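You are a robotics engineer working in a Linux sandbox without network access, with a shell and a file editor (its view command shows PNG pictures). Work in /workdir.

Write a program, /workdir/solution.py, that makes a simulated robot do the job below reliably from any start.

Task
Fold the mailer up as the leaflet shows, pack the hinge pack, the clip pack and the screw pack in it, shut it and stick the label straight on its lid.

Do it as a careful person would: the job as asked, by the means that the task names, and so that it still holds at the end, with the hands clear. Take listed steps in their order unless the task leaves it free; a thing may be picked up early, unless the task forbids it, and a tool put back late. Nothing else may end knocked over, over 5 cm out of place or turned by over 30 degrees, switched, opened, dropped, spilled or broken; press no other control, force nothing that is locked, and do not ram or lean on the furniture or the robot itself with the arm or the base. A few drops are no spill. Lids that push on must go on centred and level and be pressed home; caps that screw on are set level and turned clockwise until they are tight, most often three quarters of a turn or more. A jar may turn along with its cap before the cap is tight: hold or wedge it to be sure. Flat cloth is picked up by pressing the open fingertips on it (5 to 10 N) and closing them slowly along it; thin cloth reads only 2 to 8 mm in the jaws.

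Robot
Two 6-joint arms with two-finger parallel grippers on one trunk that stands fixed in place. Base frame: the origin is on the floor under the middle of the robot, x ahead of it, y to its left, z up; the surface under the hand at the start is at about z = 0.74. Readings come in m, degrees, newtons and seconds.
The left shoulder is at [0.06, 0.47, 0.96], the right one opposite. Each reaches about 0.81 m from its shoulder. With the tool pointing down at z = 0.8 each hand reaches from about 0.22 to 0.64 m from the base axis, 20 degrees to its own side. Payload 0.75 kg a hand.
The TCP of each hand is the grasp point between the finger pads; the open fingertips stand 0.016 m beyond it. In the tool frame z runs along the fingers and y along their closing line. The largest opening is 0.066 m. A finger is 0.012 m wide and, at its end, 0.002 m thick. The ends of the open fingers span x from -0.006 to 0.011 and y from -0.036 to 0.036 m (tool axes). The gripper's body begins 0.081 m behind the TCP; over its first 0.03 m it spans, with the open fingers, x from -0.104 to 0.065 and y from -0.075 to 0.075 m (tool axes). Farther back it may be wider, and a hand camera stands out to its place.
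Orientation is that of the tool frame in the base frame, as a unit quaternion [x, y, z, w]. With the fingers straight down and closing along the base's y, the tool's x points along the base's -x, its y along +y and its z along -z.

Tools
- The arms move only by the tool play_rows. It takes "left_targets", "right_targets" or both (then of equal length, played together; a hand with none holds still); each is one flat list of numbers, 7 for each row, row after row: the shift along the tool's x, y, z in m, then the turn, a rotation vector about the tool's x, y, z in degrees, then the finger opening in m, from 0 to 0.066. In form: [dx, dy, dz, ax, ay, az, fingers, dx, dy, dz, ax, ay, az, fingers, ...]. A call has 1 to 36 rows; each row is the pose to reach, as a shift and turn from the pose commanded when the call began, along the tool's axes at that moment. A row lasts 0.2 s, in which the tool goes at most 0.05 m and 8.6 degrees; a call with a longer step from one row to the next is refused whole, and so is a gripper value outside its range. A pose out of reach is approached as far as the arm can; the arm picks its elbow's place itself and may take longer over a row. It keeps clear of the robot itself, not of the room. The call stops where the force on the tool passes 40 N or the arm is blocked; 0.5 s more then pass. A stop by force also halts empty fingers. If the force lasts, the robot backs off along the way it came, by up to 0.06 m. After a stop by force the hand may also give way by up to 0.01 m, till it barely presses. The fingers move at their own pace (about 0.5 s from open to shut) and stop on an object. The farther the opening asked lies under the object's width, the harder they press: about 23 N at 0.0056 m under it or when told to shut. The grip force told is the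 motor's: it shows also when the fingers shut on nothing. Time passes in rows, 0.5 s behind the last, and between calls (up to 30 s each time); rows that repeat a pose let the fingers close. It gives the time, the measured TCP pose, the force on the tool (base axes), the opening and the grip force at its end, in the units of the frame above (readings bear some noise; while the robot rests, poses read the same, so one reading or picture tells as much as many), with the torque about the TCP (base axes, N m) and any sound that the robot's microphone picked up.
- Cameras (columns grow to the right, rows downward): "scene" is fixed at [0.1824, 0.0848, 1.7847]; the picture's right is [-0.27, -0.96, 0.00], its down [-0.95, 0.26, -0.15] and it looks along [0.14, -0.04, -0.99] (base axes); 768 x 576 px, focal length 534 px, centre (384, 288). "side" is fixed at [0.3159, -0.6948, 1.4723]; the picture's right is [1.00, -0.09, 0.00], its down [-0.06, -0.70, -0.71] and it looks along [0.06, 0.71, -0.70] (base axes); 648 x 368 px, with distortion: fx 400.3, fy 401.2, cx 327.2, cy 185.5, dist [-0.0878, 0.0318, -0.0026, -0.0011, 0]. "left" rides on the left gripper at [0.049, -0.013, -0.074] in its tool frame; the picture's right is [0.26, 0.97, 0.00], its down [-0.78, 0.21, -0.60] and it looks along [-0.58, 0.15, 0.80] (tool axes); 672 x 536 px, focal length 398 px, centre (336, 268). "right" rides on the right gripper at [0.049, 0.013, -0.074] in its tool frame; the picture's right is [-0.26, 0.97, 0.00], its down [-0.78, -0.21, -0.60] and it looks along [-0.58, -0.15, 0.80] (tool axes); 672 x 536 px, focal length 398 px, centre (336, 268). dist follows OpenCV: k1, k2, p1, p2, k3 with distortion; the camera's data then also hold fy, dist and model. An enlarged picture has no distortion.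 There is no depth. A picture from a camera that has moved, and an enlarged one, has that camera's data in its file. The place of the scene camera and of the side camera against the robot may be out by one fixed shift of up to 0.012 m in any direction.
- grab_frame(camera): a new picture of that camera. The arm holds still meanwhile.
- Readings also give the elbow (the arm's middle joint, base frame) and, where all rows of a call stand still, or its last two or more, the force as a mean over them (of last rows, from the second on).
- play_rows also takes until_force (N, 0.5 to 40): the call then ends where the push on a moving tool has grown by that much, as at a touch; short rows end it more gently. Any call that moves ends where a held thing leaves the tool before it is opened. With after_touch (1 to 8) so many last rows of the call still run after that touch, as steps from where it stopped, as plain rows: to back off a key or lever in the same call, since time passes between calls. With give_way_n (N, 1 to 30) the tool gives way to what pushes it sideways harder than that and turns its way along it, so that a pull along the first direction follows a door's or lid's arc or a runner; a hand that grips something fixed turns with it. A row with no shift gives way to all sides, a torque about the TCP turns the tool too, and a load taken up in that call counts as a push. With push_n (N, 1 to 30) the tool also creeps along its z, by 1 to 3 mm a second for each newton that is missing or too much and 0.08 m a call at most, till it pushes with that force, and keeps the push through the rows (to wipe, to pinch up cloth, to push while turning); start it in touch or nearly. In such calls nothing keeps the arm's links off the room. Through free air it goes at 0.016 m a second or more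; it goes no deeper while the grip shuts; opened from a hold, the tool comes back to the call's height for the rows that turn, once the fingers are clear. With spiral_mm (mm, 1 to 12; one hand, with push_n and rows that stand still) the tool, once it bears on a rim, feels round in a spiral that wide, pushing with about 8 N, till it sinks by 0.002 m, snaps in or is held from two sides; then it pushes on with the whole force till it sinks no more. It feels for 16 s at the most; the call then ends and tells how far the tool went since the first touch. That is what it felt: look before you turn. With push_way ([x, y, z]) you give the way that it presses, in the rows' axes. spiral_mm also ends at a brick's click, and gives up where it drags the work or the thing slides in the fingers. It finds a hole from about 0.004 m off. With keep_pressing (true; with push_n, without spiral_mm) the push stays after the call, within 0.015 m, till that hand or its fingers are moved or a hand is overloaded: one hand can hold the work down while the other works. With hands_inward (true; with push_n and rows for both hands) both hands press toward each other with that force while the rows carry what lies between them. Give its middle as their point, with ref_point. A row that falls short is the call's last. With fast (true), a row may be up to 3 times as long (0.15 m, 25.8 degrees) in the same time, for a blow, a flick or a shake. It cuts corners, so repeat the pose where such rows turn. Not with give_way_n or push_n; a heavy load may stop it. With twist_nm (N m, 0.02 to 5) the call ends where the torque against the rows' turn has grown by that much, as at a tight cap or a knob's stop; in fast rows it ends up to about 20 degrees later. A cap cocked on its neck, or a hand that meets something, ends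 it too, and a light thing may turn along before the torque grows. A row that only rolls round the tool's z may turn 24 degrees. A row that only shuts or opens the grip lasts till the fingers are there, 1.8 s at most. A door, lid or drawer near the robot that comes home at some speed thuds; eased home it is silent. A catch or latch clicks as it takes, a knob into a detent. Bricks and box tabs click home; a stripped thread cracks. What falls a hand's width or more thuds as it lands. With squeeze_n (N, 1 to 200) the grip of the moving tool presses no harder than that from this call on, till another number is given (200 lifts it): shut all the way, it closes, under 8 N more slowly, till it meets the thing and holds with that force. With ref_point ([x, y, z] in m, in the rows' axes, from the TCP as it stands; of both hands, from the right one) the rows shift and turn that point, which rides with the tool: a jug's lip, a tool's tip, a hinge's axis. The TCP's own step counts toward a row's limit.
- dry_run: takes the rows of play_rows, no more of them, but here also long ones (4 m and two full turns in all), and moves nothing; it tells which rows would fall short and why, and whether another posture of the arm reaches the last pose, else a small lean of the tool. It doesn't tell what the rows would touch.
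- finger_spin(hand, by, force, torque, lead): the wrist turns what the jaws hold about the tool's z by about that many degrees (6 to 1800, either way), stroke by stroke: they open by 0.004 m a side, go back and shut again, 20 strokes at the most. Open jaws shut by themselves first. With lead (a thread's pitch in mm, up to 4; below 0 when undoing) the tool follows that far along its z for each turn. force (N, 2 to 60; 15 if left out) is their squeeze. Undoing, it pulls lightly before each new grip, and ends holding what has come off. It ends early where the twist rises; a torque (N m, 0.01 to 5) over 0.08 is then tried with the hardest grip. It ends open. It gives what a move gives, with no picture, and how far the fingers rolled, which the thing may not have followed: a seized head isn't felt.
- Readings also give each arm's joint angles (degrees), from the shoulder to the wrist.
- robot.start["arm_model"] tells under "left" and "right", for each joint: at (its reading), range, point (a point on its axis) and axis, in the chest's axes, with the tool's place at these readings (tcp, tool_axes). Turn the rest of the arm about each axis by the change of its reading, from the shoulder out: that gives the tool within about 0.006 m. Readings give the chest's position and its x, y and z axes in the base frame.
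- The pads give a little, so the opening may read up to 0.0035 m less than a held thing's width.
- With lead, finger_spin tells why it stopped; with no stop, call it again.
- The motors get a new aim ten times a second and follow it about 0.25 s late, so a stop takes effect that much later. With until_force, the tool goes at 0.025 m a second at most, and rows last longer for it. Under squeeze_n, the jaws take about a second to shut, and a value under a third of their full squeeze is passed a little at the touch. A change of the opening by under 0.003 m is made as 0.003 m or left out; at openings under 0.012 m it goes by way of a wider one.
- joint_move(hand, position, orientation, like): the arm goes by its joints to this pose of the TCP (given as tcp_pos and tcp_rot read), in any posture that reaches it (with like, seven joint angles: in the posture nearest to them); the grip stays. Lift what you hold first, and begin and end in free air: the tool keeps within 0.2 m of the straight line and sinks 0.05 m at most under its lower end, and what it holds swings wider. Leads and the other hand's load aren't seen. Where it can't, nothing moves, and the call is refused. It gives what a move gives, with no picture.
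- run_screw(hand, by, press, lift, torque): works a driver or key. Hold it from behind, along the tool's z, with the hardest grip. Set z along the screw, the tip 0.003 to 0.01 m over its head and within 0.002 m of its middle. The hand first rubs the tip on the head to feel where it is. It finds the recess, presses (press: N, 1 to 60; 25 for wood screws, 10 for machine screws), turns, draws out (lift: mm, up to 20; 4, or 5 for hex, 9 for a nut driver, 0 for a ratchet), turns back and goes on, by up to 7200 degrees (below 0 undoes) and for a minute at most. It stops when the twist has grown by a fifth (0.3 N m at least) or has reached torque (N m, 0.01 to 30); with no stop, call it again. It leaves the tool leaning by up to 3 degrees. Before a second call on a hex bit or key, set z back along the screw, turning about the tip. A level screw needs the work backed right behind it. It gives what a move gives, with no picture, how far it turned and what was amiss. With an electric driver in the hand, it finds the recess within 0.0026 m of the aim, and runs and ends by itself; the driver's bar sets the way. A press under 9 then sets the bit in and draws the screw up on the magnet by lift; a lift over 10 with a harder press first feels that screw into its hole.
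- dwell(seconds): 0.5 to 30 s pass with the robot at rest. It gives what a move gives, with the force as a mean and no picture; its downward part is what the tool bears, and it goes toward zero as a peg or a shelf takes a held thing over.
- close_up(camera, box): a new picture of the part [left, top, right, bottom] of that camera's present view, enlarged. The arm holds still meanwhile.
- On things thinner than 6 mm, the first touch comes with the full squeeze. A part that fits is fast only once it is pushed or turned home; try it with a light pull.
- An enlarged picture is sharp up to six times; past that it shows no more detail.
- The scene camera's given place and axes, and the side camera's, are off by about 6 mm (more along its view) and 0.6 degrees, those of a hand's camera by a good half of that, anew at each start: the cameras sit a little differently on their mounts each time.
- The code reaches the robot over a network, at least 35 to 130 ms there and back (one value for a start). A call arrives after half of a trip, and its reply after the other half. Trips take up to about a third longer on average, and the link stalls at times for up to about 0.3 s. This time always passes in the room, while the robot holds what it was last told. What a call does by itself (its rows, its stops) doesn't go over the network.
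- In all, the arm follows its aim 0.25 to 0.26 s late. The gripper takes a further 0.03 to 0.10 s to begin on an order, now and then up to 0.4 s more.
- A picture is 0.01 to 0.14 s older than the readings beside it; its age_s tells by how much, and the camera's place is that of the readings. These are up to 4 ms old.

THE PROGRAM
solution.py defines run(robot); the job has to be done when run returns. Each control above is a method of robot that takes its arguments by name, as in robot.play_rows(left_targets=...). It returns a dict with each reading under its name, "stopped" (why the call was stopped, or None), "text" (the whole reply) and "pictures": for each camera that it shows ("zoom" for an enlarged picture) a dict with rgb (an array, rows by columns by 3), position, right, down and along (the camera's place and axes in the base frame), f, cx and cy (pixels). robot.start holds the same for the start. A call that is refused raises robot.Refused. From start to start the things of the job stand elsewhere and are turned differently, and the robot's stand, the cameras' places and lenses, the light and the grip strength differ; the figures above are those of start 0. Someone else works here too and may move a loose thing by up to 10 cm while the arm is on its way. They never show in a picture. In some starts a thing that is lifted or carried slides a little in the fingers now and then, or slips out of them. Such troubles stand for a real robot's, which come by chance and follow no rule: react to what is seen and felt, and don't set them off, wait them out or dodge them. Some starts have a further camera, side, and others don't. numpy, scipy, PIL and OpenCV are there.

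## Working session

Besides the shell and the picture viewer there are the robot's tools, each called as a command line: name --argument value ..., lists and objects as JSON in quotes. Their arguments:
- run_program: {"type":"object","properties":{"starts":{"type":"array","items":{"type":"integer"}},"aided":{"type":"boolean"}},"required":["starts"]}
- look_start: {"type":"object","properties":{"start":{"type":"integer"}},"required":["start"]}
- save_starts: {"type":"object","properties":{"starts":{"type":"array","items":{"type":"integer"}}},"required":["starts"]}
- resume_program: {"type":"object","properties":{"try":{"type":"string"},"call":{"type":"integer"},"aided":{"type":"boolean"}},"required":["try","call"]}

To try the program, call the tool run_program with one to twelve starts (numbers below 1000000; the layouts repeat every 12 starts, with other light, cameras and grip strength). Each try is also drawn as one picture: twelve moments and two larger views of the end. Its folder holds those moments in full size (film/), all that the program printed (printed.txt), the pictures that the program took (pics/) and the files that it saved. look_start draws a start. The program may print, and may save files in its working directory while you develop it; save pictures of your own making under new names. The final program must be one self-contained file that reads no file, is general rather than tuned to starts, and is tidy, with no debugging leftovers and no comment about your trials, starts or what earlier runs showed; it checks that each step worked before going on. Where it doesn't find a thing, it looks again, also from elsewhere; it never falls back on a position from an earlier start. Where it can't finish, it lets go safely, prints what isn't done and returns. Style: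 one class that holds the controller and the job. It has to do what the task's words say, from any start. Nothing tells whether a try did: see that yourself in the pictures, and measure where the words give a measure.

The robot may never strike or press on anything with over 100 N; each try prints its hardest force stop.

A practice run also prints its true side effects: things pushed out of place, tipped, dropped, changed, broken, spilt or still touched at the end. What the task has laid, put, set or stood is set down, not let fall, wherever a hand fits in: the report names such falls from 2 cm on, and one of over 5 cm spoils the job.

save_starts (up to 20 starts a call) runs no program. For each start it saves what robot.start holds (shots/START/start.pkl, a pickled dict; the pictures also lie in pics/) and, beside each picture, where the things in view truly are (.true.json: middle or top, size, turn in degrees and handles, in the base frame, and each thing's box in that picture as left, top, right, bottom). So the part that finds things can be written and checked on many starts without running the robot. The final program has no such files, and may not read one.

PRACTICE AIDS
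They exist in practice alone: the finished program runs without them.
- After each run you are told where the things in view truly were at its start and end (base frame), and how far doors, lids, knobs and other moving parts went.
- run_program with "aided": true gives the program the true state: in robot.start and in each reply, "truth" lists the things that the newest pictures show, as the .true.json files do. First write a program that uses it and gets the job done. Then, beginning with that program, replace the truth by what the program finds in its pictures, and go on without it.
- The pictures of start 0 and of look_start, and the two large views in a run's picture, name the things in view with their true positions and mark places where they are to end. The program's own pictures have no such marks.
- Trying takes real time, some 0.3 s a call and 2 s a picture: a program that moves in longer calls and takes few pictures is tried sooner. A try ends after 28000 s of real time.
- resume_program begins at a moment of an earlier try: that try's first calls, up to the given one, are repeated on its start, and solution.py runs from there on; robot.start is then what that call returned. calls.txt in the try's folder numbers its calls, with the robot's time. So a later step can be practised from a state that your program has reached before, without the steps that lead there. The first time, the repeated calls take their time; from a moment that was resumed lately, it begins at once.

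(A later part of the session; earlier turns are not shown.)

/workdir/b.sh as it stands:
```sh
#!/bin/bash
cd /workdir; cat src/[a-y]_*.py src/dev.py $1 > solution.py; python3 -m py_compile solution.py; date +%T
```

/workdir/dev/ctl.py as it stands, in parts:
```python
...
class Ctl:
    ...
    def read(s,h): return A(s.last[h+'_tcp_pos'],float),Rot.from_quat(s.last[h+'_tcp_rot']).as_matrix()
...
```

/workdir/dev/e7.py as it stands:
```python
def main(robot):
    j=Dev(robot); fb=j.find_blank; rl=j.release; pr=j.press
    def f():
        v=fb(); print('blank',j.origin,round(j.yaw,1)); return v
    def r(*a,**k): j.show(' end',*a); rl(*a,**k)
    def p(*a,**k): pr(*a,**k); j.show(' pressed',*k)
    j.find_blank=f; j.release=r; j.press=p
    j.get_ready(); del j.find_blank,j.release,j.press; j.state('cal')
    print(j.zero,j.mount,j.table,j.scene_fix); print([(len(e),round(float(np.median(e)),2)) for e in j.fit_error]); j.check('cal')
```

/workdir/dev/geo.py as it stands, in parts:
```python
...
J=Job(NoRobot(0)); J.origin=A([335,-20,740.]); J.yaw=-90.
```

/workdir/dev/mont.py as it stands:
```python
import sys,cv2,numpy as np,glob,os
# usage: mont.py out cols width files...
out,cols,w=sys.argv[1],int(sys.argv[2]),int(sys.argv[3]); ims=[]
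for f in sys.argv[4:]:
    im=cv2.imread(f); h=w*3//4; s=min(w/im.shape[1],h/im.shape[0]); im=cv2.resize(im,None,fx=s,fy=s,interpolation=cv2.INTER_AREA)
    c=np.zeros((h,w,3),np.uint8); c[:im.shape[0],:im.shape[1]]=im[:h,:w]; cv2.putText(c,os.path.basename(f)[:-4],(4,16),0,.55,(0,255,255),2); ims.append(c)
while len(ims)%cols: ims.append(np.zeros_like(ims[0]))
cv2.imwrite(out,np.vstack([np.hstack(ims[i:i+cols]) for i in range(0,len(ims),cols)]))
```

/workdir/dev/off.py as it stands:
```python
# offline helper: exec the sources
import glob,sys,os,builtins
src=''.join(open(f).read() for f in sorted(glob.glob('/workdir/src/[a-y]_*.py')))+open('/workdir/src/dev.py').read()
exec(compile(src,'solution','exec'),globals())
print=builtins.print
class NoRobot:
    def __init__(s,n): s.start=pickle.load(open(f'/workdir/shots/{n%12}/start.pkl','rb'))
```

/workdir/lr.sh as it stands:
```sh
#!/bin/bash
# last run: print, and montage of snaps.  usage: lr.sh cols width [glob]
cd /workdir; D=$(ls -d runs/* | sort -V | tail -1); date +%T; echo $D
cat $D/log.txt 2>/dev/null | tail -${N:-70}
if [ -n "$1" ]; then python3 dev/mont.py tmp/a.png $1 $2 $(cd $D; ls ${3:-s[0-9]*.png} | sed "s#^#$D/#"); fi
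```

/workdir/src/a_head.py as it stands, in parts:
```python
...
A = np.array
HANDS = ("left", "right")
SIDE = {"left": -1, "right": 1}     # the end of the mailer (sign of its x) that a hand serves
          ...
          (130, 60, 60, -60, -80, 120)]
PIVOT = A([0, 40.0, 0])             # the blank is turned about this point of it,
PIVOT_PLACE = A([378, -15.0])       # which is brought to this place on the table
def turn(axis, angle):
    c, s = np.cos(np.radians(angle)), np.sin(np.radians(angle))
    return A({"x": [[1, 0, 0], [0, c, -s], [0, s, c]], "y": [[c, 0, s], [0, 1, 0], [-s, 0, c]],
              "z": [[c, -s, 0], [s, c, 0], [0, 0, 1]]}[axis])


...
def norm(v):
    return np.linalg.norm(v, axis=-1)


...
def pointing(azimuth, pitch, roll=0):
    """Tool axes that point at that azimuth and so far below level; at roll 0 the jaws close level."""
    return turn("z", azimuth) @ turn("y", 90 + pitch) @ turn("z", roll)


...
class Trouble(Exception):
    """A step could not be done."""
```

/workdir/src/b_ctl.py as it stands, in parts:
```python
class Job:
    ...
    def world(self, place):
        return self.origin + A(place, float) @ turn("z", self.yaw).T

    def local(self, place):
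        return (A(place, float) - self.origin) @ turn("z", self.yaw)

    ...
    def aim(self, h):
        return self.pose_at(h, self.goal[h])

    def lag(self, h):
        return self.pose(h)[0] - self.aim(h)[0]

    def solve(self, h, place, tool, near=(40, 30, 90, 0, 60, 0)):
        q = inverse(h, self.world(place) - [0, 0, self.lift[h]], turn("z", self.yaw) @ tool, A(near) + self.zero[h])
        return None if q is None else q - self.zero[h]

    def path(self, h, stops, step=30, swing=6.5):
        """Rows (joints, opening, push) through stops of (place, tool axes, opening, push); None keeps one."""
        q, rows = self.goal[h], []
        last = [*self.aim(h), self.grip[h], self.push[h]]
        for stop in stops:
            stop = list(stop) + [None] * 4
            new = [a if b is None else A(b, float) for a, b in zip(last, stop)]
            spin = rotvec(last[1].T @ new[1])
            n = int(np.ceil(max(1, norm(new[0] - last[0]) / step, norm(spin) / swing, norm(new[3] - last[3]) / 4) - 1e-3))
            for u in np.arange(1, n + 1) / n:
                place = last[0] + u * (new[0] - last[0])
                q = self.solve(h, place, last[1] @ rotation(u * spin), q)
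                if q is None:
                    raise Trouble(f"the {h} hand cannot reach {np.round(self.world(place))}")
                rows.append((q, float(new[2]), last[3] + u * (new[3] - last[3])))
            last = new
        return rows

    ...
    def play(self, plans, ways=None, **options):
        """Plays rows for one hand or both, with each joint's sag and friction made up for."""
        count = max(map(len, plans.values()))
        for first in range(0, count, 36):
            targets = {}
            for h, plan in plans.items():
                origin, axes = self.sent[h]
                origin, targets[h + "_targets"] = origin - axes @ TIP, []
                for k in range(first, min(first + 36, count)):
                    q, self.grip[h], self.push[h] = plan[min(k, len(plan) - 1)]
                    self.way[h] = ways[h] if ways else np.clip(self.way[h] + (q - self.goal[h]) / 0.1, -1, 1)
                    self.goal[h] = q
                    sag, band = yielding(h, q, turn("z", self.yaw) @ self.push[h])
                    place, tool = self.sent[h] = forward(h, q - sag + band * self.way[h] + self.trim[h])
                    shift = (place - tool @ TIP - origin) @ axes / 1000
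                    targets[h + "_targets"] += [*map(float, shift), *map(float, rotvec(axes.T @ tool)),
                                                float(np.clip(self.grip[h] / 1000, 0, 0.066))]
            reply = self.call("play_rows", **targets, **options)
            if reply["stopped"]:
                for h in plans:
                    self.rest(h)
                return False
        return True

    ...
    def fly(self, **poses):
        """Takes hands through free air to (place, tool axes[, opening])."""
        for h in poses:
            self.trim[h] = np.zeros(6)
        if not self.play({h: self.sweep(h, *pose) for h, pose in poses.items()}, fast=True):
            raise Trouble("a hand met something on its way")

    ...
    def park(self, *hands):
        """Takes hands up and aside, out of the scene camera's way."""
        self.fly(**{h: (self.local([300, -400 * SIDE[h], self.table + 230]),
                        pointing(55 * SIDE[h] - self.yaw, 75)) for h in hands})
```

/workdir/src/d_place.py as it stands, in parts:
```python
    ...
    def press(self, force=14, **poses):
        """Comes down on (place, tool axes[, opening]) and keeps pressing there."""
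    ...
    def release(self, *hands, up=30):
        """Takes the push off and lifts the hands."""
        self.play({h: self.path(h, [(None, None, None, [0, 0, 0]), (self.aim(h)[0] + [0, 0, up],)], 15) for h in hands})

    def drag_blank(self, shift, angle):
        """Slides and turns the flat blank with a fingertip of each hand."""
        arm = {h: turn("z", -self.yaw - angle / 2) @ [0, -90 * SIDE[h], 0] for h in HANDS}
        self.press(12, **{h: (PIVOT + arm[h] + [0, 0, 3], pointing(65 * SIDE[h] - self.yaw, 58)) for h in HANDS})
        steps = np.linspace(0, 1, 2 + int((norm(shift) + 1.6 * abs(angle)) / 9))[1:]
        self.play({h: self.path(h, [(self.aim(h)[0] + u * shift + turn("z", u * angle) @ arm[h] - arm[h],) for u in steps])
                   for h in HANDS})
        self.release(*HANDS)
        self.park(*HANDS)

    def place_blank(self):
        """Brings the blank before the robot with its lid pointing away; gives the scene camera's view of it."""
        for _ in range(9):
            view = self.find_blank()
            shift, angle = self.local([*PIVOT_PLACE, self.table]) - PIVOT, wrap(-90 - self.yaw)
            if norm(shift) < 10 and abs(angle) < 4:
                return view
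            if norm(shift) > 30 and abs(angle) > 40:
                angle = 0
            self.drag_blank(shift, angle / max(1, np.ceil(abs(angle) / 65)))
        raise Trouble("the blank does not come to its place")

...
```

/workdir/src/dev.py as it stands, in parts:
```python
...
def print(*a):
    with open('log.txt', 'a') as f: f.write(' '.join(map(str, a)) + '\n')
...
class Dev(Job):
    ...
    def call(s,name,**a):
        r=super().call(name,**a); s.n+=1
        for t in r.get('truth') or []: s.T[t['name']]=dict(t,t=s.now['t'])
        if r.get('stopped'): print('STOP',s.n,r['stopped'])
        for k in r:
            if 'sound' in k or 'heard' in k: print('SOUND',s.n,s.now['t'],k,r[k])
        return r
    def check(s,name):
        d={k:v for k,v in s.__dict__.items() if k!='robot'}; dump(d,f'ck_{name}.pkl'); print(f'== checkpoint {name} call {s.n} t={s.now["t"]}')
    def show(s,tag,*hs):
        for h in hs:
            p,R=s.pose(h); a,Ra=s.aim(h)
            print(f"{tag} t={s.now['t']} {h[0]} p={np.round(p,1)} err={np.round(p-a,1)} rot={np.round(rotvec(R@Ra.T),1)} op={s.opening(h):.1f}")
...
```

```bash
cd /workdir; for d in runs/014*; do echo $d; head -50 $d/log.txt; done
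```

```text
runs/014_start0
blank [311.4   45.73 740.  ] -77.7
 pressed t=6.1 l p=[-123.1  138.    91.7] err=[-33.6  88.3  88.7] rot=[14.6  0.3  9.6] op=0.0
 pressed t=6.1 r p=[81.6 34.4 34.2] err=[-7.8  4.  31.2] rot=[1.4 1.  0.5] op=0.0
 end t=9.1 l p=[-50.4 179.5 101.4] err=[-38.6  98.9  98.4] rot=[13.5 -0.1  9.7] op=0.0
 end t=9.1 r p=[153.3  32.4  34.8] err=[-5.6  8.7 31.8] rot=[ 2.5  1.6 -0.2] op=0.0
blank [311.41  45.75 740.  ] -77.7
 pressed t=19.7 l p=[-113.9  137.8   97.1] err=[-24.4  88.2  94.1] rot=[14.6 -0.7  8.9] op=0.0
 pressed t=19.7 r p=[77.6 37.3 39. ] err=[-11.9   6.9  36. ] rot=[2.4 1.7 0.6] op=0.0
 end t=22.5 l p=[-48.1 177.2 100. ] err=[-36.3  96.6  97. ] rot=[13.1 -0.2  8.8] op=0.0
 end t=22.5 r p=[153.5  32.7  34.6] err=[-5.4  9.  31.6] rot=[ 2.5  1.5 -0.3] op=0.0
blank [311.41  45.71 740.  ] -77.7
 pressed t=33.2 l p=[-113.8  137.2   96.2] err=[-24.3  87.5  93.2] rot=[14.4 -0.9  9. ] op=0.0
 pressed t=33.2 r p=[79.9 39.7 38.7] err=[-9.6  9.4 35.7] rot=[2.2 1.6 0.3] op=0.0
 end t=36.0 l p=[-48.9 175.6 100.2] err=[-37.   95.   97.2] rot=[12.8 -0.2  9.1] op=0.0
 end t=36.0 r p=[153.3  33.   35.3] err=[-5.6  9.3 32.3] rot=[ 2.3  1.3 -0.4] op=0.0
blank [311.42  45.73 740.  ] -77.7
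 pressed t=46.4 l p=[-113.3  138.3   95.9] err=[-23.8  88.7  92.9] rot=[14.4 -0.8  8.9] op=0.0
 pressed t=46.4 r p=[78.2 39.6 38.6] err=[-11.3   9.3  35.6] rot=[2.4 1.7 0.3] op=0.0
 end t=49.4 l p=[-48.2 177.4 100.1] err=[-36.3  96.8  97.1] rot=[12.7 -0.5  9. ] op=0.0
 end t=49.4 r p=[153.1  32.3  33.8] err=[-5.8  8.6 30.8] rot=[ 2.3  1.4 -0.3] op=0.0
blank [311.41  45.73 740.  ] -77.7
 pressed t=59.6 l p=[-111.7  138.   100.3] err=[-22.2  88.3  97.3] rot=[14.4 -1.2  9.1] op=0.0
 pressed t=59.6 r p=[77.3 39.1 39.1] err=[-12.1   8.7  36.1] rot=[2.4 1.6 0.6] op=0.0
 end t=62.5 l p=[-46.8 178.4 105.9] err=[-34.9  97.9 102.9] rot=[13.3 -1.   9.1] op=0.0
 end t=62.5 r p=[152.3  32.9  33.9] err=[-6.6  9.2 30.9] rot=[2.5 1.2 0. ] op=0.0
blank [311.41  45.74 740.  ] -77.7
 pressed t=72.7 l p=[-110.4  138.2  101.3] err=[-20.9  88.6  98.3] rot=[14.6 -1.4  8.7] op=0.0
 pressed t=72.7 r p=[78.1 39.  38.7] err=[-11.3   8.6  35.7] rot=[2.4 1.7 0.2] op=0.0
 end t=75.8 l p=[-46.4 178.3 106.3] err=[-34.5  97.7 103.3] rot=[13.3 -1.1  8.8] op=0.0
 end t=75.8 r p=[154.   32.9  34.4] err=[-4.9  9.2 31.4] rot=[ 2.4  1.4 -0.2] op=0.0
blank [311.42  45.73 740.  ] -77.7
 pressed t=86.2 l p=[-110.6  138.3  102.1] err=[-21.1  88.7  99.1] rot=[14.8 -1.6  9. ] op=0.0
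 pressed t=86.2 r p=[78.  39.6 38.4] err=[-11.4   9.2  35.4] rot=[2.1 1.9 0.2] op=0.0
 end t=89.4 l p=[-46.  177.3 106.4] err=[-34.2  96.7 103.4] rot=[13.2 -0.9  9. ] op=0.0
 end t=89.4 r p=[153.5  32.4  33.5] err=[-5.4  8.8 30.5] rot=[ 2.4  1.5 -0.3] op=0.0
blank [311.41  45.74 740.  ] -77.7
 pressed t=100.2 l p=[-111.   137.4  101.3] err=[-21.5  87.8  98.3] rot=[14.9 -1.5  8.8] op=0.0
 pressed t=100.2 r p=[80.3 40.7 38.2] err=[-9.1 10.3 35.2] rot=[2.4 1.3 0.1] op=0.0
 end t=103.0 l p=[-46.4 178.  106.5] err=[-34.5  97.4 103.5] rot=[13.4 -1.1  9.1] op=0.0
 end t=103.0 r p=[152.2  32.8  33.8] err=[-6.7  9.1 30.8] rot=[ 2.4  1.5 -0.3] op=0.0
blank [311.43  45.69 740.  ] -77.7
 pressed t=113.6 l p=[-109.3  138.2  102.2] err=[-19.9  88.5  99.2] rot=[14.8 -1.6  8.8] op=0.0
 pressed t=113.6 r p=[77.5 40.1 39.7] err=[-12.    9.7  36.7] rot=[2.4 1.9 0.4] op=0.0
 end t=116.5 l p=[-46.3 178.2 107.2] err=[-34.4  97.6 104.2] rot=[13.7 -1.4  8.8] op=0.0
 end t=116.5 r p=[152.1  32.5  34.1] err=[-6.7  8.8 31.1] rot=[ 2.8  1.6 -0.3] op=0.0
Traceback (most recent call last):
  File "solution.py", line 689, in run
    try: main(robot)
         ~~~~^^^^^^^
  File "solution.py", line 698, in main
runs/014_start5
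blank [432.2  -37.83 740.  ] 75.3
 pressed t=6.5 l p=[66.  97.1  6.1] err=[-0.6 -3.4  3.1] rot=[-1.  -0.8 -1.1] op=0.0
 pressed t=6.5 r p=[-63.9 -21.3   4.8] err=[ 2.7 -0.8  1.8] rot=[-0.9  0.1  1.4] op=0.0
 end t=9.8 l p=[87.3 48.2  5.6] err=[-8.8 10.1  2.6] rot=[ 0.4 -0.7 -2.9] op=0.0
 end t=9.8 r p=[-82.2  74.5   2.5] err=[-2.8 -3.8 -0.5] rot=[-1.   0.2  0.5] op=0.0
blank [434.89 -49.38 740.  ] 51.1
 pressed t=18.4 l p=[ 44.4 118.4   6.2] err=[ 2.7 -1.4  3.2] rot=[-0.6 -1.  -1. ] op=0.0
 pressed t=18.4 r p=[-39.6 -37.9   4.9] err=[2.1 1.8 1.9] rot=[-0.7 -0.5  1.7] op=0.0
 end t=21.5 l p=[66.5 94.6  5.6] err=[-11.4   4.9   2.6] rot=[ 0.6 -0.7 -2.6] op=0.0
 end t=21.5 r p=[-96.1  34.9   4.9] err=[-0.3 -7.1  1.9] rot=[-1.1 -0.1 -0.1] op=0.0
blank [440.86 -55.24 740.  ] 39.0
 pressed t=30.5 l p=[ 53.6 109.2   5.6] err=[-3.  -0.7  2.6] rot=[ 0.1 -1.3 -1.8] op=0.0
 pressed t=30.5 r p=[-54.2 -25.8   4.9] err=[2.4 4.1 1.9] rot=[-0.7 -0.5  1.7] op=0.0
 end t=32.2 l p=[ 39.8 140.2   6.3] err=[ 6.7 -0.6  3.3] rot=[-0.1 -1.1 -0.8] op=0.0
 end t=32.2 r p=[-79.9  -2.9   4.9] err=[ 0.3 -3.7  1.9] rot=[-0.9 -0.5  0.9] op=0.0
blank [416.19 -46.78 740.  ] 39.2
 pressed t=40.5 l p=[ 10.5 126.4   5.8] err=[-0.2 -2.9  2.8] rot=[-0.3 -1.3 -1.1] op=0.0
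 pressed t=40.5 r p=[ -9.6 -41.1   5.3] err=[1.2 8.3 2.3] rot=[-0.6 -0.5  2.3] op=0.0
 end t=43.7 l p=[65.7 80.2  5.3] err=[-10.1   2.8   2.3] rot=[ 1.2 -0.6 -2.6] op=0.0
 end t=43.7 r p=[-93.4  11.8   4.7] err=[ 1.5 -8.4  1.7] rot=[-1.2 -0.4 -0.2] op=0.0
blank [436.51 -61.22 740.  ] 21.0
 pressed t=52.2 l p=[ 32.2 122.1   5.8] err=[-0.  -1.9  2.8] rot=[ 0.2 -1.1 -1.9] op=0.0
 pressed t=52.2 r p=[-31.5 -41.3   5. ] err=[0.7 2.7 2. ] rot=[-0.6 -0.6  1.6] op=0.0
 end t=54.2 l p=[  1.3 151.6   6.2] err=[7.2 3.4 3.2] rot=[ 0.3 -1.1 -0.8] op=0.0
 end t=54.2 r p=[-69.9 -22.6   4.7] err=[ 0.4 -2.7  1.7] rot=[-0.8 -0.6  0.8] op=0.0
blank [404.94 -51.44 740.  ] 21.4
 pressed t=62.4 l p=[ -8.6 126.5   6.5] err=[ 1.5 -2.9  3.5] rot=[ 0.1 -1.3 -1. ] op=0.0
 pressed t=62.4 r p=[ 12.1 -45.7   5.2] err=[2.  3.7 2.2] rot=[-0.4 -0.9  1.6] op=0.0
 end t=65.5 l p=[ 44.1 102.4   5.6] err=[-12.3  -0.1   2.6] rot=[ 1.  -0.4 -2.7] op=0.0
 end t=65.5 r p=[-78.4 -20.7   4.8] err=[ 1.6 -5.7  1.8] rot=[-1.2 -0.7  0.1] op=0.0
blank [426.93 -59.59 740.  ] 8.9
 pressed t=73.8 l p=[ 16.9 125.4   6. ] err=[ 3.  -3.5  3. ] rot=[ 0.4 -1.5 -1.8] op=0.0
 pressed t=73.8 r p=[-13.6 -45.8   5.1] err=[0.3 3.1 2.1] rot=[-0.5 -0.8  1.7] op=0.0
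 end t=75.5 l p=[-19.6 144.9   6.2] err=[7.9 4.4 3.2] rot=[ 0.8 -1.3 -0.7] op=0.0
 end t=75.5 r p=[-53.3 -39.2   4.7] err=[ 2.  -1.9  1.7] rot=[-0.7 -0.9  0.7] op=0.0
blank [399.6  -52.57 740.  ] 10.3
 pressed t=83.9 l p=[-20.9 127.3   6.3] err=[2.1 0.3 3.3] rot=[ 0.5 -1.4 -1.1] op=0.0
 pressed t=83.9 r p=[ 20.6 -41.7   5. ] err=[-2.4  5.3  2. ] rot=[-0.4 -0.7  2.1] op=0.0
 end t=86.8 l p=[ 25.4 112.5   5.4] err=[-12.1  -1.7   2.4] rot=[ 0.9 -0.  -2.7] op=0.0
 end t=86.8 r p=[-62.1 -40.2   4.4] err=[ 4.5 -7.6  1.4] rot=[-0.7 -0.7  0. ] op=0.0
blank [414.38 -61.63 740.  ] -1.2
 pressed t=95.3 l p=[ -1.3 127.2   6.2] err=[ 0.6 -2.8  3.2] rot=[ 0.7 -1.1 -1.7] op=0.0
 pressed t=95.3 r p=[  2.3 -47.    4.9] err=[0.4 3.  1.9] rot=[-0.3 -0.9  1.6] op=0.0
 end t=97.0 l p=[-34.5 140.5   6.5] err=[4.8 4.6 3.5] rot=[ 0.9 -1.  -1.2] op=0.0
 end t=97.0 r p=[-34.4 -46.3   4.4] err=[ 1.  -2.2  1.4] rot=[-0.4 -0.9  0.8] op=0.0
Traceback (most recent call last):
  File "solution.py", line 689, in run
    try: main(robot)
         ~~~~^^^^^^^
  File "solution.py", line 698, in main
```

```bash
cd /workdir; cat > dev/e8.py <<'E'
def main(robot):
    j=Dev(robot); j.park(*HANDS); print(j.now['text'][:1500]); print([k for k in j.now]); j.show('park',*HANDS)
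    j.origin=A([311.4,45.7,740]); j.yaw=-77.7
    j.fly(**{h:(PIVOT+turn('z',-j.yaw)@[0,-90*SIDE[h],30],pointing(65*SIDE[h]-j.yaw,58),0) for h in HANDS}); print(j.now['text'][:1500]); j.show('fly',*HANDS)
E
./b.sh dev/e8.py
```

```text
05:51:20
```

run_program --starts '[0]'

```text
start 0: the program ran to its end; ended at 4 s after 2 calls; force stops 0; side effects: none; picture: runs/015_start0/film.png
truly, at the start (base frame, m): mailer middle [0.317, 0.055, 0.741], turned -78.0 degrees; hinge pack middle [0.272, 0.342, 0.748], turned -142.0 degrees; mailer inside top [0.321, 0.055, 0.743], turned -78.0 degrees; clip pack middle [0.572, 0.273, 0.748], turned -105.0 degrees; screw pack middle [0.392, 0.307, 0.748], turned 17.0 degrees; label middle [0.462, -0.352, 0.815], turned -79.0 degrees; mailer right outer wall middle [0.343, -0.069, 0.741], turned to -0.0 degrees (shut 90.0, open 0.0); mailer right wall top middle [0.35, -0.099, 0.741], turned to 0.0 degrees (shut 90.0, open 0.0); mailer left back ear middle [0.371, 0.187, 0.741], turned to 0.0 degrees (shut 90.0, open 0.0); mailer right back ear middle [0.42, -0.045, 0.741], turned to 0.0 degrees (shut 90.0, open 0.0); mailer left lid wing middle [0.454, 0.193, 0.741], turned to 0.0 degrees (shut 90.0, open 0.0); mailer right inner wall middle [0.356, -0.128, 0.741], turned to 0.0 degrees (shut 90.0, open 0.0); mailer right front ear middle [0.263, -0.078, 0.741], turned to -0.0 degrees (shut 90.0, open 0.0); mailer left inner wall middle [0.278, 0.238, 0.741], turned to 0.0 degrees (shut 90.0, open 0.0); mailer left wall top middle [0.284, 0.208, 0.741], turned to 0.0 degrees (shut 90.0, open 0.0); mailer left outer wall middle [0.291, 0.178, 0.741], turned to -0.0 degrees (shut 90.0, open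 0.0)
truly, at the end (base frame, m): mailer middle [0.317, 0.055, 0.741], turned -78.0 degrees; hinge pack middle [0.272, 0.342, 0.748], turned -142.0 degrees; mailer inside top [0.321, 0.055, 0.743], turned -78.0 degrees; clip pack middle [0.572, 0.273, 0.748], turned -105.0 degrees; screw pack middle [0.392, 0.307, 0.748], turned 17.0 degrees; label middle [0.462, -0.352, 0.815], turned -79.0 degrees; mailer left back ear middle [0.371, 0.187, 0.741], turned to 0.0 degrees (shut 90.0, open 0.0); mailer right outer wall middle [0.343, -0.069, 0.741], turned to -0.0 degrees (shut 90.0, open 0.0); mailer left outer wall middle [0.291, 0.178, 0.741], turned to -0.0 degrees (shut 90.0, open 0.0); mailer right wall top middle [0.35, -0.099, 0.741], turned to 0.0 degrees (shut 90.0, open 0.0); mailer right back ear middle [0.42, -0.045, 0.741], turned to 0.0 degrees (shut 90.0, open 0.0); mailer left wall top middle [0.284, 0.208, 0.741], turned to 0.0 degrees (shut 90.0, open 0.0); mailer back wall middle [0.397, 0.072, 0.741], turned to -0.0 degrees (shut 90.0, open 0.0); mailer right inner wall middle [0.356, -0.128, 0.741], turned to 0.0 degrees (shut 90.0, open 0.0); mailer right front ear middle [0.263, -0.078, 0.741], turned to -0.0 degrees (shut 90.0, open 0.0); mailer left inner wall middle [0.278, 0.238, 0.741], turned to 0.0 degrees (shut 90.0, open 0.0)
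truly, parts that move: mailer right outer wall turns from 90 (shut) to 0 (open) degrees: -0 at the start, -0 to -0 on the way, -0 at the end; mailer right wall top turns from 90 (shut) to 0 (open) degrees: 0 at the start, 0 to 0 on the way, 0 at the end; mailer left back ear turns from 90 (shut) to 0 (open) degrees: 0 at the start, 0 to 0 on the way, 0 at the end; mailer right back ear turns from 90 (shut) to 0 (open) degrees: 0 at the start, 0 to 0 on the way, 0 at the end; mailer left lid wing turns from 90 (shut) to 0 (open) degrees: 0 at the start, 0 to 0 on the way, 0 at the end; mailer right inner wall turns from 90 (shut) to 0 (open) degrees: 0 at the start, 0 to 0 on the way, 0 at the end; mailer right front ear turns from 90 (shut) to 0 (open) degrees: -0 at the start, -0 to -0 on the way, -0 at the end; mailer left inner wall turns from 90 (shut) to 0 (open) degrees: 0 at the start, 0 to 0 on the way, 0 at the end
```

```bash
cd /workdir; ./lr.sh
```

```text
05:51:41
runs/015_start0
t: 2.1
left_tcp_pos: [0.2988, 0.4, 0.9904]
left_tcp_rot: [0.457, 0.878, -0.059, 0.129]
left_wrist_force: [2.3, -1.8, 0.1]
left_wrist_torque: [0.06, -0.03, 0.07]
left_opening: 0.066
left_gripper_force: 0.1
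left_joint angles: [7.2, -27.4, 0.0, 131.3, 12.6, 65.0, -52.1]
left_elbow: [-0.0251, 0.481, 1.254]
right_tcp_pos: [0.2972, -0.401, 0.9912]
right_tcp_rot: [-0.454, 0.879, 0.069, 0.128]
right_wrist_force: [3.7, 1.5, 1.6]
right_wrist_torque: [-0.05, 0.08, -0.03]
right_opening: 0.066
right_gripper_force: 0.1
right_joint angles: [6.1, -27.5, 0.0, 131.2, 13.9, 65.9, -53.2]
right_elbow: [-0.0251, -0.479, 1.2542]
left joints allow a turn about the tool's z of: [120.0, -220.0]
right joints allow a turn about the tool's z of: [230.0, -120.0]
chest position: [0.0, 0.0002, 0.9601]
chest axes: [[1.0, 0.0, 0.0], [0.0, 1.0, 0.0], [0.0, 0.0, 1.0]]
['stopped', 'text', 't', 'left_tcp_pos', 'left_tcp_rot', 'left_wrist_force', 'left_wrist_torque', 'left_opening', 'left_gripper_force', 'left_joint angles', 'left_elbow', 'right_tcp_pos', 'right_tcp_rot', 'right_wrist_force', 'right_wrist_torque', 'right_opening', 'right_gripper_force', 'right_joint angles', 'right_elbow', "left joints allow a turn about the tool's z of", "right joints allow a turn about the tool's z of", 'chest position', 'chest axes', 'pictures']
park t=2.1 l p=[-397.6  -49.3  234.6] err=[2.4 0.7 4.6] rot=[ 1.4 -0.6  0.1] op=66.0
park t=2.1 r p=[398.4 -51.  235.4] err=[-1.6 -1.   5.4] rot=[ 0.8  1.6 -0.3] op=66.0
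t: 4.3
left_tcp_pos: [0.3506, 0.1481, 0.7903]
left_tcp_rot: [0.517, 0.807, -0.146, 0.246]
left_wrist_force: [-1.9, 3.1, 3.4]
left_wrist_torque: [-0.04, 0.06, -0.04]
left_opening: 0.0
left_gripper_force: 16.8
left_joint angles: [42.8, 23.0, 0.0, 125.3, 88.7, 11.2, -108.2]
left_elbow: [0.186, 0.3529, 1.213]
right_tcp_pos: [0.3501, -0.0356, 0.7977]
right_tcp_rot: [-0.512, 0.809, 0.156, 0.242]
right_wrist_force: [-3.8, -3.0, 2.1]
right_wrist_torque: [-0.01, 0.09, -0.02]
right_opening: 0.0
right_gripper_force: 16.6
right_joint angles: [53.9, 31.9, 0.0, 105.0, 31.4, 11.9, -39.8]
right_elbow: [0.1829, -0.301, 1.1828]
left joints allow a turn about the tool's z of: [70.0, -280.0]
right joints allow a turn about the tool's z of: [220.0, -140.0]
chest position: [0.0, 0.0002, 0.9601]
chest axes: [[1.0, 0.0, 0.0], [0.0, 1.0, 0.0], [0.0, 0.0, 1.0]]
fly t=4.3 l p=[-84.4  62.   36.1] err=[3.5 2.9 6.1] rot=[ 1.3 -1.   0. ] op=0.0
fly t=4.3 r p=[81.6 25.1 43.5] err=[-6.3  4.2 13.5] rot=[ 0.7  1.3 -0.3] op=0.0
```

```bash
cd /workdir; python3 - <<'E'
s=open('src/d_place.py').read()
a=s.index("    def drag_blank"); b=s.index("    def place_blank")
s=s[:a]+'''    def drag_track(self, h, shift, angle):
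        """The best small panel for a hand to drag the blank by: the fingertips' places and the tool's axes."""
        steps = np.linspace(0, 1, 2 + int((norm(shift) + 3 * abs(angle)) / 10))
        tracks = [A([PIVOT + u * shift + turn("z", u * angle) @ ([m * x, y, 3] - PIVOT) for u in steps])
                  for x, y in DRAG_SPOTS for m in (-1, 1)]
        for track in sorted(tracks, key=lambda t: abs(self.world(t)[:, 0] - 385).max()):
            places = self.world(track)
            if places[:, 0].min() > 268 and (SIDE[h] * (self.world(PIVOT + steps[:, None] * shift) - places)[:, 1]).min() > 70:
                for pitch in (88, 75, 62, 52):
                    tool = pointing(55 * SIDE[h] - self.yaw, pitch)
                    if all(self.easy(h, place, tool) for place in track):
                        return track, tool
        return None

    def drag_blank(self, shift, angle):
        """Slides and turns the flat blank, as far as a fingertip of each hand can in one stroke."""
        for part in (1, 0.7, 0.4, 0.2, 0):
            tracks = {h: self.drag_track(h, shift, part * angle) for h in HANDS}
            if all(tracks.values()):
                break
        tracks = {h: track for h, track in tracks.items() if track}
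        if not tracks:
            raise Trouble("the blank is out of reach")
        self.press(9, **{h: (track[0], tool) for h, (track, tool) in tracks.items()})
        self.play({h: self.path(h, [(self.aim(h)[0] + place - track[0],) for place in track[1:]])
                   for h, (track, tool) in tracks.items()})
        self.release(*tracks)
        self.park(*tracks)

'''+s[b:]
s=s.replace("range(9)","range(14)").replace("angle / max(1, np.ceil(abs(angle) / 65))","np.clip(angle, -55, 55)").replace("norm(shift) > 30 and abs(angle) > 40","norm(shift) > 45 and abs(angle) > 40")
open('src/d_place.py','w').write(s)
s=open('src/a_head.py').read()
s=s.replace("PIVOT = A(","DRAG_SPOTS = [(186, 0), (125, 0), (118, 82), (118, -80), (107, 170)]\nPIVOT = A(")
open('src/a_head.py','w').write(s)
s=open('src/b_ctl.py').read()
s=s.replace('''    def path(self''','''    def easy(self, h, place, tool):
        """Whether a pose lies well within reach, with the wrist bent enough to be steered."""
        q = self.solve(h, place, tool)
        return q is not None and q[2] > 28 and abs(q[4]) > 24

    def path(self''')
s=s.replace('''            if reply["stopped"]:
''','''            if reply["stopped"] or max(norm(self.lag(h)) for h in plans) > 35:
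''')
open('src/b_ctl.py','w').write(s)
s=open('src/dev.py').read()
s=s.replace("""        for k in r:
            if 'sound' in k or 'heard' in k: print('SOUND',s.n,s.now['t'],k,r[k])
""","""        for l in r.get('text','').split('\\n'):
            if name not in ('grab_frame','close_up') and l.strip() and not l.startswith(('t:','left_','right_','left joints','right joints','chest','truth')): print('TEXT',s.n,s.now['t'],l[:200])
""")
s=s.replace("    def check(s,name):","""    def play(s,plans,*a,**k):
        ok=super().play(plans,*a,**k)
        if not ok: print('PLAY FAILED',s.n,list(plans))
        for h,p in plans.items():
            Q=A([r[0] for r in p])
            if abs(Q[:,4]).min()<18 and not k.get('fast'): print('near singular',s.n,h,Q[abs(Q[:,4]).argmin()].round())
        return ok
    def check(s,name):""")
open('src/dev.py','w').write(s)
E
sed -i 's/j.show(. end.,\*a); //; s/; j.show(. pressed.,\*k)//' dev/e7.py; ./b.sh dev/e7.py
```

```text
05:52:04
```

run_program --starts '[5,0]' --aided true

```text
start 5: the program ran to its end; ended at 178 s after 99 calls; force stops 0; side effects: none; picture: runs/016_start5/film.png
truly, at the start (base frame, m): mailer middle [0.425, -0.042, 0.741], turned 75.0 degrees; hinge pack middle [0.348, 0.477, 0.748], turned 92.0 degrees; mailer inside top [0.421, -0.041, 0.743], turned 75.0 degrees; clip pack middle [0.49, 0.266, 0.748], turned -87.0 degrees; screw pack middle [0.505, 0.356, 0.748], turned -62.0 degrees; label middle [0.528, -0.341, 0.815], turned -76.0 degrees; mailer left back ear middle [0.317, -0.136, 0.741], turned to 0.0 degrees (shut 90.0, open 0.0); mailer back wall middle [0.346, -0.021, 0.741], turned to -0.0 degrees (shut 90.0, open 0.0); mailer left outer wall middle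 [0.393, -0.164, 0.741], turned to -0.0 degrees (shut 90.0, open 0.0); mailer left lid wing middle [0.241, -0.104, 0.741], turned to 0.0 degrees (shut 90.0, open 0.0); mailer left wall top middle [0.385, -0.194, 0.741], turned to 0.0 degrees (shut 90.0, open 0.0); mailer lid middle [0.269, 0.0, 0.741], turned to -0.0 degrees (shut 90.0, open 0.0); mailer left inner wall middle [0.377, -0.223, 0.741], turned to 0.0 degrees (shut 90.0, open 0.0); mailer right inner wall middle [0.474, 0.139, 0.741], turned to 0.0 degrees (shut 90.0, open 0.0); mailer left front ear middle [0.472, -0.177, 0.741], turned to -0.0 degrees (shut 90.0, open 0.0); mailer front wall middle [0.504, -0.063, 0.741], turned to 0.0 degrees (shut 90.0, open 0.0)
truly, at the end (base frame, m): mailer middle [0.443, -0.056, 0.742], turned 48.0 degrees; hinge pack middle [0.348, 0.477, 0.748], turned 92.0 degrees; mailer inside top [0.44, -0.054, 0.743], turned 48.0 degrees; clip pack middle [0.49, 0.266, 0.748], turned -87.0 degrees; screw pack middle [0.505, 0.356, 0.748], turned -62.0 degrees; label middle [0.528, -0.341, 0.815], turned -76.0 degrees; mailer left inner wall middle [0.317, -0.195, 0.742], turned to -0.0 degrees (shut 90.0, open 0.0); mailer left wall top middle [0.338, -0.173, 0.742], turned to -0.0 degrees (shut 90.0, open 0.0); mailer left front ear middle [0.423, -0.198, 0.742], turned to 0.0 degrees (shut 90.0, open 0.0); label feeder middle [0.567, -0.331, 0.777], turned -76.0 degrees; mailer left outer wall middle [0.358, -0.15, 0.742], turned to 0.0 degrees (shut 90.0, open 0.0); mailer right lid wing middle [0.394, 0.132, 0.741], turned to -0.0 degrees (shut 90.0, open 0.0); mailer tuck flap middle [0.266, 0.103, 0.742], turned to 0.0 degrees (shut 90.0, open 0.0); mailer left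 back ear middle [0.304, -0.091, 0.742], turned to 0.0 degrees (shut 90.0, open 0.0); mailer lid middle [0.323, 0.052, 0.742], turned to 0.0 degrees (shut 90.0, open 0.0); mailer front wall middle [0.503, -0.111, 0.742], turned to 0.0 degrees (shut 90.0, open 0.0)
truly, parts that move: mailer left back ear turns from 90 (shut) to 0 (open) degrees: 0 at the start, 0 to 0 on the way, 0 at the end; mailer back wall turns from 90 (shut) to 0 (open) degrees: -0 at the start, -0 to -0 on the way, -0 at the end; mailer left outer wall turns from 90 (shut) to 0 (open) degrees: -0 at the start, -0 to -0 on the way, 0 at the end; mailer left lid wing turns from 90 (shut) to 0 (open) degrees: 0 at the start, 0 to 0 on the way, 0 at the end; mailer left wall top turns from 90 (shut) to 0 (open) degrees: 0 at the start, 0 to 0 on the way, -0 at the end; mailer lid turns from 90 (shut) to 0 (open) degrees: -0 at the start, -0 to -0 on the way, 0 at the end; mailer left inner wall turns from 90 (shut) to 0 (open) degrees: 0 at the start, 0 to 0 on the way, -0 at the end; mailer right inner wall turns from 90 (shut) to 0 (open) degrees: 0 at the start, 0 to 0 on the way, -0 at the end

start 0: the program ran to its end; ended at 76 s after 63 calls; force stops 0; side effects: none; picture: runs/016_start0/film.png
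truly, at the start (base frame, m): mailer middle [0.317, 0.055, 0.741], turned -78.0 degrees; hinge pack middle [0.272, 0.342, 0.748], turned -142.0 degrees; mailer inside top [0.321, 0.055, 0.743], turned -78.0 degrees; clip pack middle [0.572, 0.273, 0.748], turned -105.0 degrees; screw pack middle [0.392, 0.307, 0.748], turned 17.0 degrees; label middle [0.462, -0.352, 0.815], turned -79.0 degrees; mailer right outer wall middle [0.343, -0.069, 0.741], turned to -0.0 degrees (shut 90.0, open 0.0); mailer right wall top middle [0.35, -0.099, 0.741], turned to 0.0 degrees (shut 90.0, open 0.0); mailer left back ear middle [0.371, 0.187, 0.741], turned to 0.0 degrees (shut 90.0, open 0.0); mailer right back ear middle [0.42, -0.045, 0.741], turned to 0.0 degrees (shut 90.0, open 0.0); mailer left lid wing middle [0.454, 0.193, 0.741], turned to 0.0 degrees (shut 90.0, open 0.0); mailer right inner wall middle [0.356, -0.128, 0.741], turned to 0.0 degrees (shut 90.0, open 0.0); mailer right front ear middle [0.263, -0.078, 0.741], turned to -0.0 degrees (shut 90.0, open 0.0); mailer left inner wall middle [0.278, 0.238, 0.741], turned to 0.0 degrees (shut 90.0, open 0.0); mailer left wall top middle [0.284, 0.208, 0.741], turned to 0.0 degrees (shut 90.0, open 0.0); mailer left outer wall middle [0.291, 0.178, 0.741], turned to -0.0 degrees (shut 90.0, open 0.0)
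truly, at the end (base frame, m): mailer middle [0.346, 0.002, 0.742], turned -90.0 degrees; hinge pack middle [0.272, 0.342, 0.748], turned -142.0 degrees; mailer inside top [0.35, 0.002, 0.743], turned -90.0 degrees; clip pack middle [0.572, 0.273, 0.748], turned -105.0 degrees; screw pack middle [0.392, 0.307, 0.748], turned 17.0 degrees; label middle [0.462, -0.352, 0.815], turned -79.0 degrees; label feeder middle [0.501, -0.344, 0.777], turned -79.0 degrees; mailer left inner wall middle [0.345, 0.189, 0.742], turned to -0.0 degrees (shut 90.0, open 0.0); mailer right inner wall middle [0.346, -0.185, 0.742], turned to 0.0 degrees (shut 90.0, open 0.0); mailer left wall top middle [0.345, 0.159, 0.742], turned to -0.0 degrees (shut 90.0, open 0.0); mailer right wall top middle [0.346, -0.155, 0.742], turned to 0.0 degrees (shut 90.0, open 0.0); mailer left outer wall middle [0.345, 0.128, 0.742], turned to 0.0 degrees (shut 90.0, open 0.0); mailer right outer wall middle [0.346, -0.124, 0.742], turned to 0.0 degrees (shut 90.0, open 0.0); mailer left front ear middle [0.265, 0.12, 0.742], turned to 0.0 degrees (shut 90.0, open 0.0); mailer right front ear middle [0.266, -0.117, 0.742], turned to 0.0 degrees (shut 90.0, open 0.0); mailer left back ear middle [0.425, 0.12, 0.741], turned to -0.0 degrees (shut 90.0, open 0.0)
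truly, parts that move: mailer right outer wall turns from 90 (shut) to 0 (open) degrees: -0 at the start, -0 to -0 on the way, 0 at the end; mailer right wall top turns from 90 (shut) to 0 (open) degrees: 0 at the start, 0 to 0 on the way, 0 at the end; mailer left back ear turns from 90 (shut) to 0 (open) degrees: 0 at the start, 0 to 0 on the way, -0 at the end; mailer right back ear turns from 90 (shut) to 0 (open) degrees: 0 at the start, 0 to 0 on the way, 0 at the end; mailer left lid wing turns from 90 (shut) to 0 (open) degrees: 0 at the start, 0 to 0 on the way, 0 at the end; mailer right inner wall turns from 90 (shut) to 0 (open) degrees: 0 at the start, 0 to 0 on the way, 0 at the end; mailer right front ear turns from 90 (shut) to 0 (open) degrees: -0 at the start, -0 to -0 on the way, 0 at the end; mailer left inner wall turns from 90 (shut) to 0 (open) degrees: 0 at the start, 0 to 0 on the way, -0 at the end
```

```bash
cd /workdir; for d in runs/016*; do echo $d; head -40 $d/log.txt; done
```

```text
runs/016_start0
blank [311.4   45.73 740.  ] -77.7
blank [332.35  11.71 740.  ] -85.5
blank [339.78  -6.27 740.  ] -89.5
blank [339.77  -6.3  740.  ] -89.5
  ## cal box [ 3. -9.  3.] 0 tilt 0  
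{'left': array([ 0.76,  0.32, -0.01, -3.71, -2.02, -4.37]), 'right': array([ 0.09,  0.15, -0.03,  0.66, -2.86,  1.12])} {'left': array([-2.01,  1.03,  1.99, -0.06, -0.16,  0.21]), 'right': array([-3.55,  7.52, -0.21,  0.43,  0.23, -0.02])} 739.1510881659767 [28.88  7.88 12.62  0.17  0.86  0.08]
[(188, 0.26), (191, 0.28), (118, 1.6), (298, 0.46), (156, 1.1), (218, 1.04), (183, 0.31), (166, 0.25), (195, 0.32), (119, 0.2), (294, 0.46), (159, 0.42), (242, 0.67), (221, 0.22)]
== checkpoint cal call 63 t=75.4
runs/016_start5
blank [432.2  -37.83 740.  ] 75.3
blank [449.66 -59.44 740.  ] 62.3
blank [450.29 -58.42 740.  ] 60.6
blank [450.92 -57.39 740.  ] 58.8
blank [450.6  -56.98 740.  ] 58.0
blank [449.58 -55.24 740.  ] 57.0
blank [449.87 -53.2  740.  ] 54.8
blank [448.82 -52.77 740.  ] 53.8
blank [448.16 -53.18 740.  ] 53.5
blank [446.69 -53.25 740.  ] 52.8
blank [445.98 -53.59 740.  ] 52.6
blank [448.2  -52.45 740.  ] 50.8
blank [447.71 -52.76 740.  ] 49.8
blank [448.03 -51.75 740.  ] 49.4
Traceback (most recent call last):
  File "solution.py", line 721, in run
    try: main(robot)
         ~~~~^^^^^^^
  File "solution.py", line 730, in main
    j.get_ready(); del j.find_blank,j.release,j.press; j.state('cal')
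    ~~~~~~~~~~~^^
  File "solution.py", line 649, in get_ready
    self.place_blank()
    ~~~~~~~~~~~~~~~~^^
  File "solution.py", line 643, in place_blank
    raise Trouble("the blank does not come to its place")
<run_path>.Trouble: the blank does not come to its place
```

```bash
cd /workdir; cat > dev/chk2.py <<'E'
exec(open('/workdir/dev/geo.py').read())
J.origin=A([449.66,-59.44,740]); J.yaw=62.3
shift=J.local([*PIVOT_PLACE,740])-PIVOT
for part in (1,.7,.4,.2,0):
    for h in HANDS:
        t=J.drag_track(h,shift,-55*part); print(part,h,None if t is None else (t[0][0],J.world(t[0][0]),J.world(t[0][-1]),t[1][2,2]))
E
python3 dev/chk2.py;  python3 dev/mont.py tmp/a.png 3 500 $(ls runs/016_start5/film/* | head -6)
```

```text
1 left (array([107., 170.,   3.]), array([348.88, 114.32, 743.  ]), array([467.61, 127.54, 743.  ]), np.float64(-0.9993908270190958))
1 right (array([-118.,  -80.,    3.]), array([ 465.64, -201.1 ,  743.  ]), array([ 276.2 , -149.02,  743.  ]), np.float64(-0.9993908270190958))
0.7 left (array([107., 170.,   3.]), array([348.88, 114.32, 743.  ]), array([423.44, 147.12, 743.  ]), np.float64(-0.9993908270190958))
0.7 right (array([-118.,  -80.,    3.]), array([ 465.64, -201.1 ,  743.  ]), array([ 318.46, -172.41,  743.  ]), np.float64(-0.9993908270190958))
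0.4 left (array([107., 170.,   3.]), array([348.88, 114.32, 743.  ]), array([375.52, 153.35, 743.  ]), np.float64(-0.9993908270190958))
0.4 right (array([-125.,    0.,    3.]), array([ 391.55, -170.11,  743.  ]), array([ 308.54, -126.36,  743.  ]), np.float64(-0.9993908270190958))
0.2 left (array([107., 170.,   3.]), array([348.88, 114.32, 743.  ]), array([343.45, 149.79, 743.  ]), np.float64(-0.9993908270190958))
0.2 right (array([-125.,    0.,    3.]), array([ 391.55, -170.11,  743.  ]), array([ 331.06, -137.56,  743.  ]), np.float64(-0.9993908270190958))
0 left (array([118.,  82.,   3.]), array([431.91,  83.15, 743.  ]), array([395.66, 109.  , 743.  ]), np.float64(-0.9993908270190958))
0 right (array([-125.,    0.,    3.]), array([ 391.55, -170.11,  743.  ]), array([ 355.31, -144.27,  743.  ]), np.float64(-0.9993908270190958))
```

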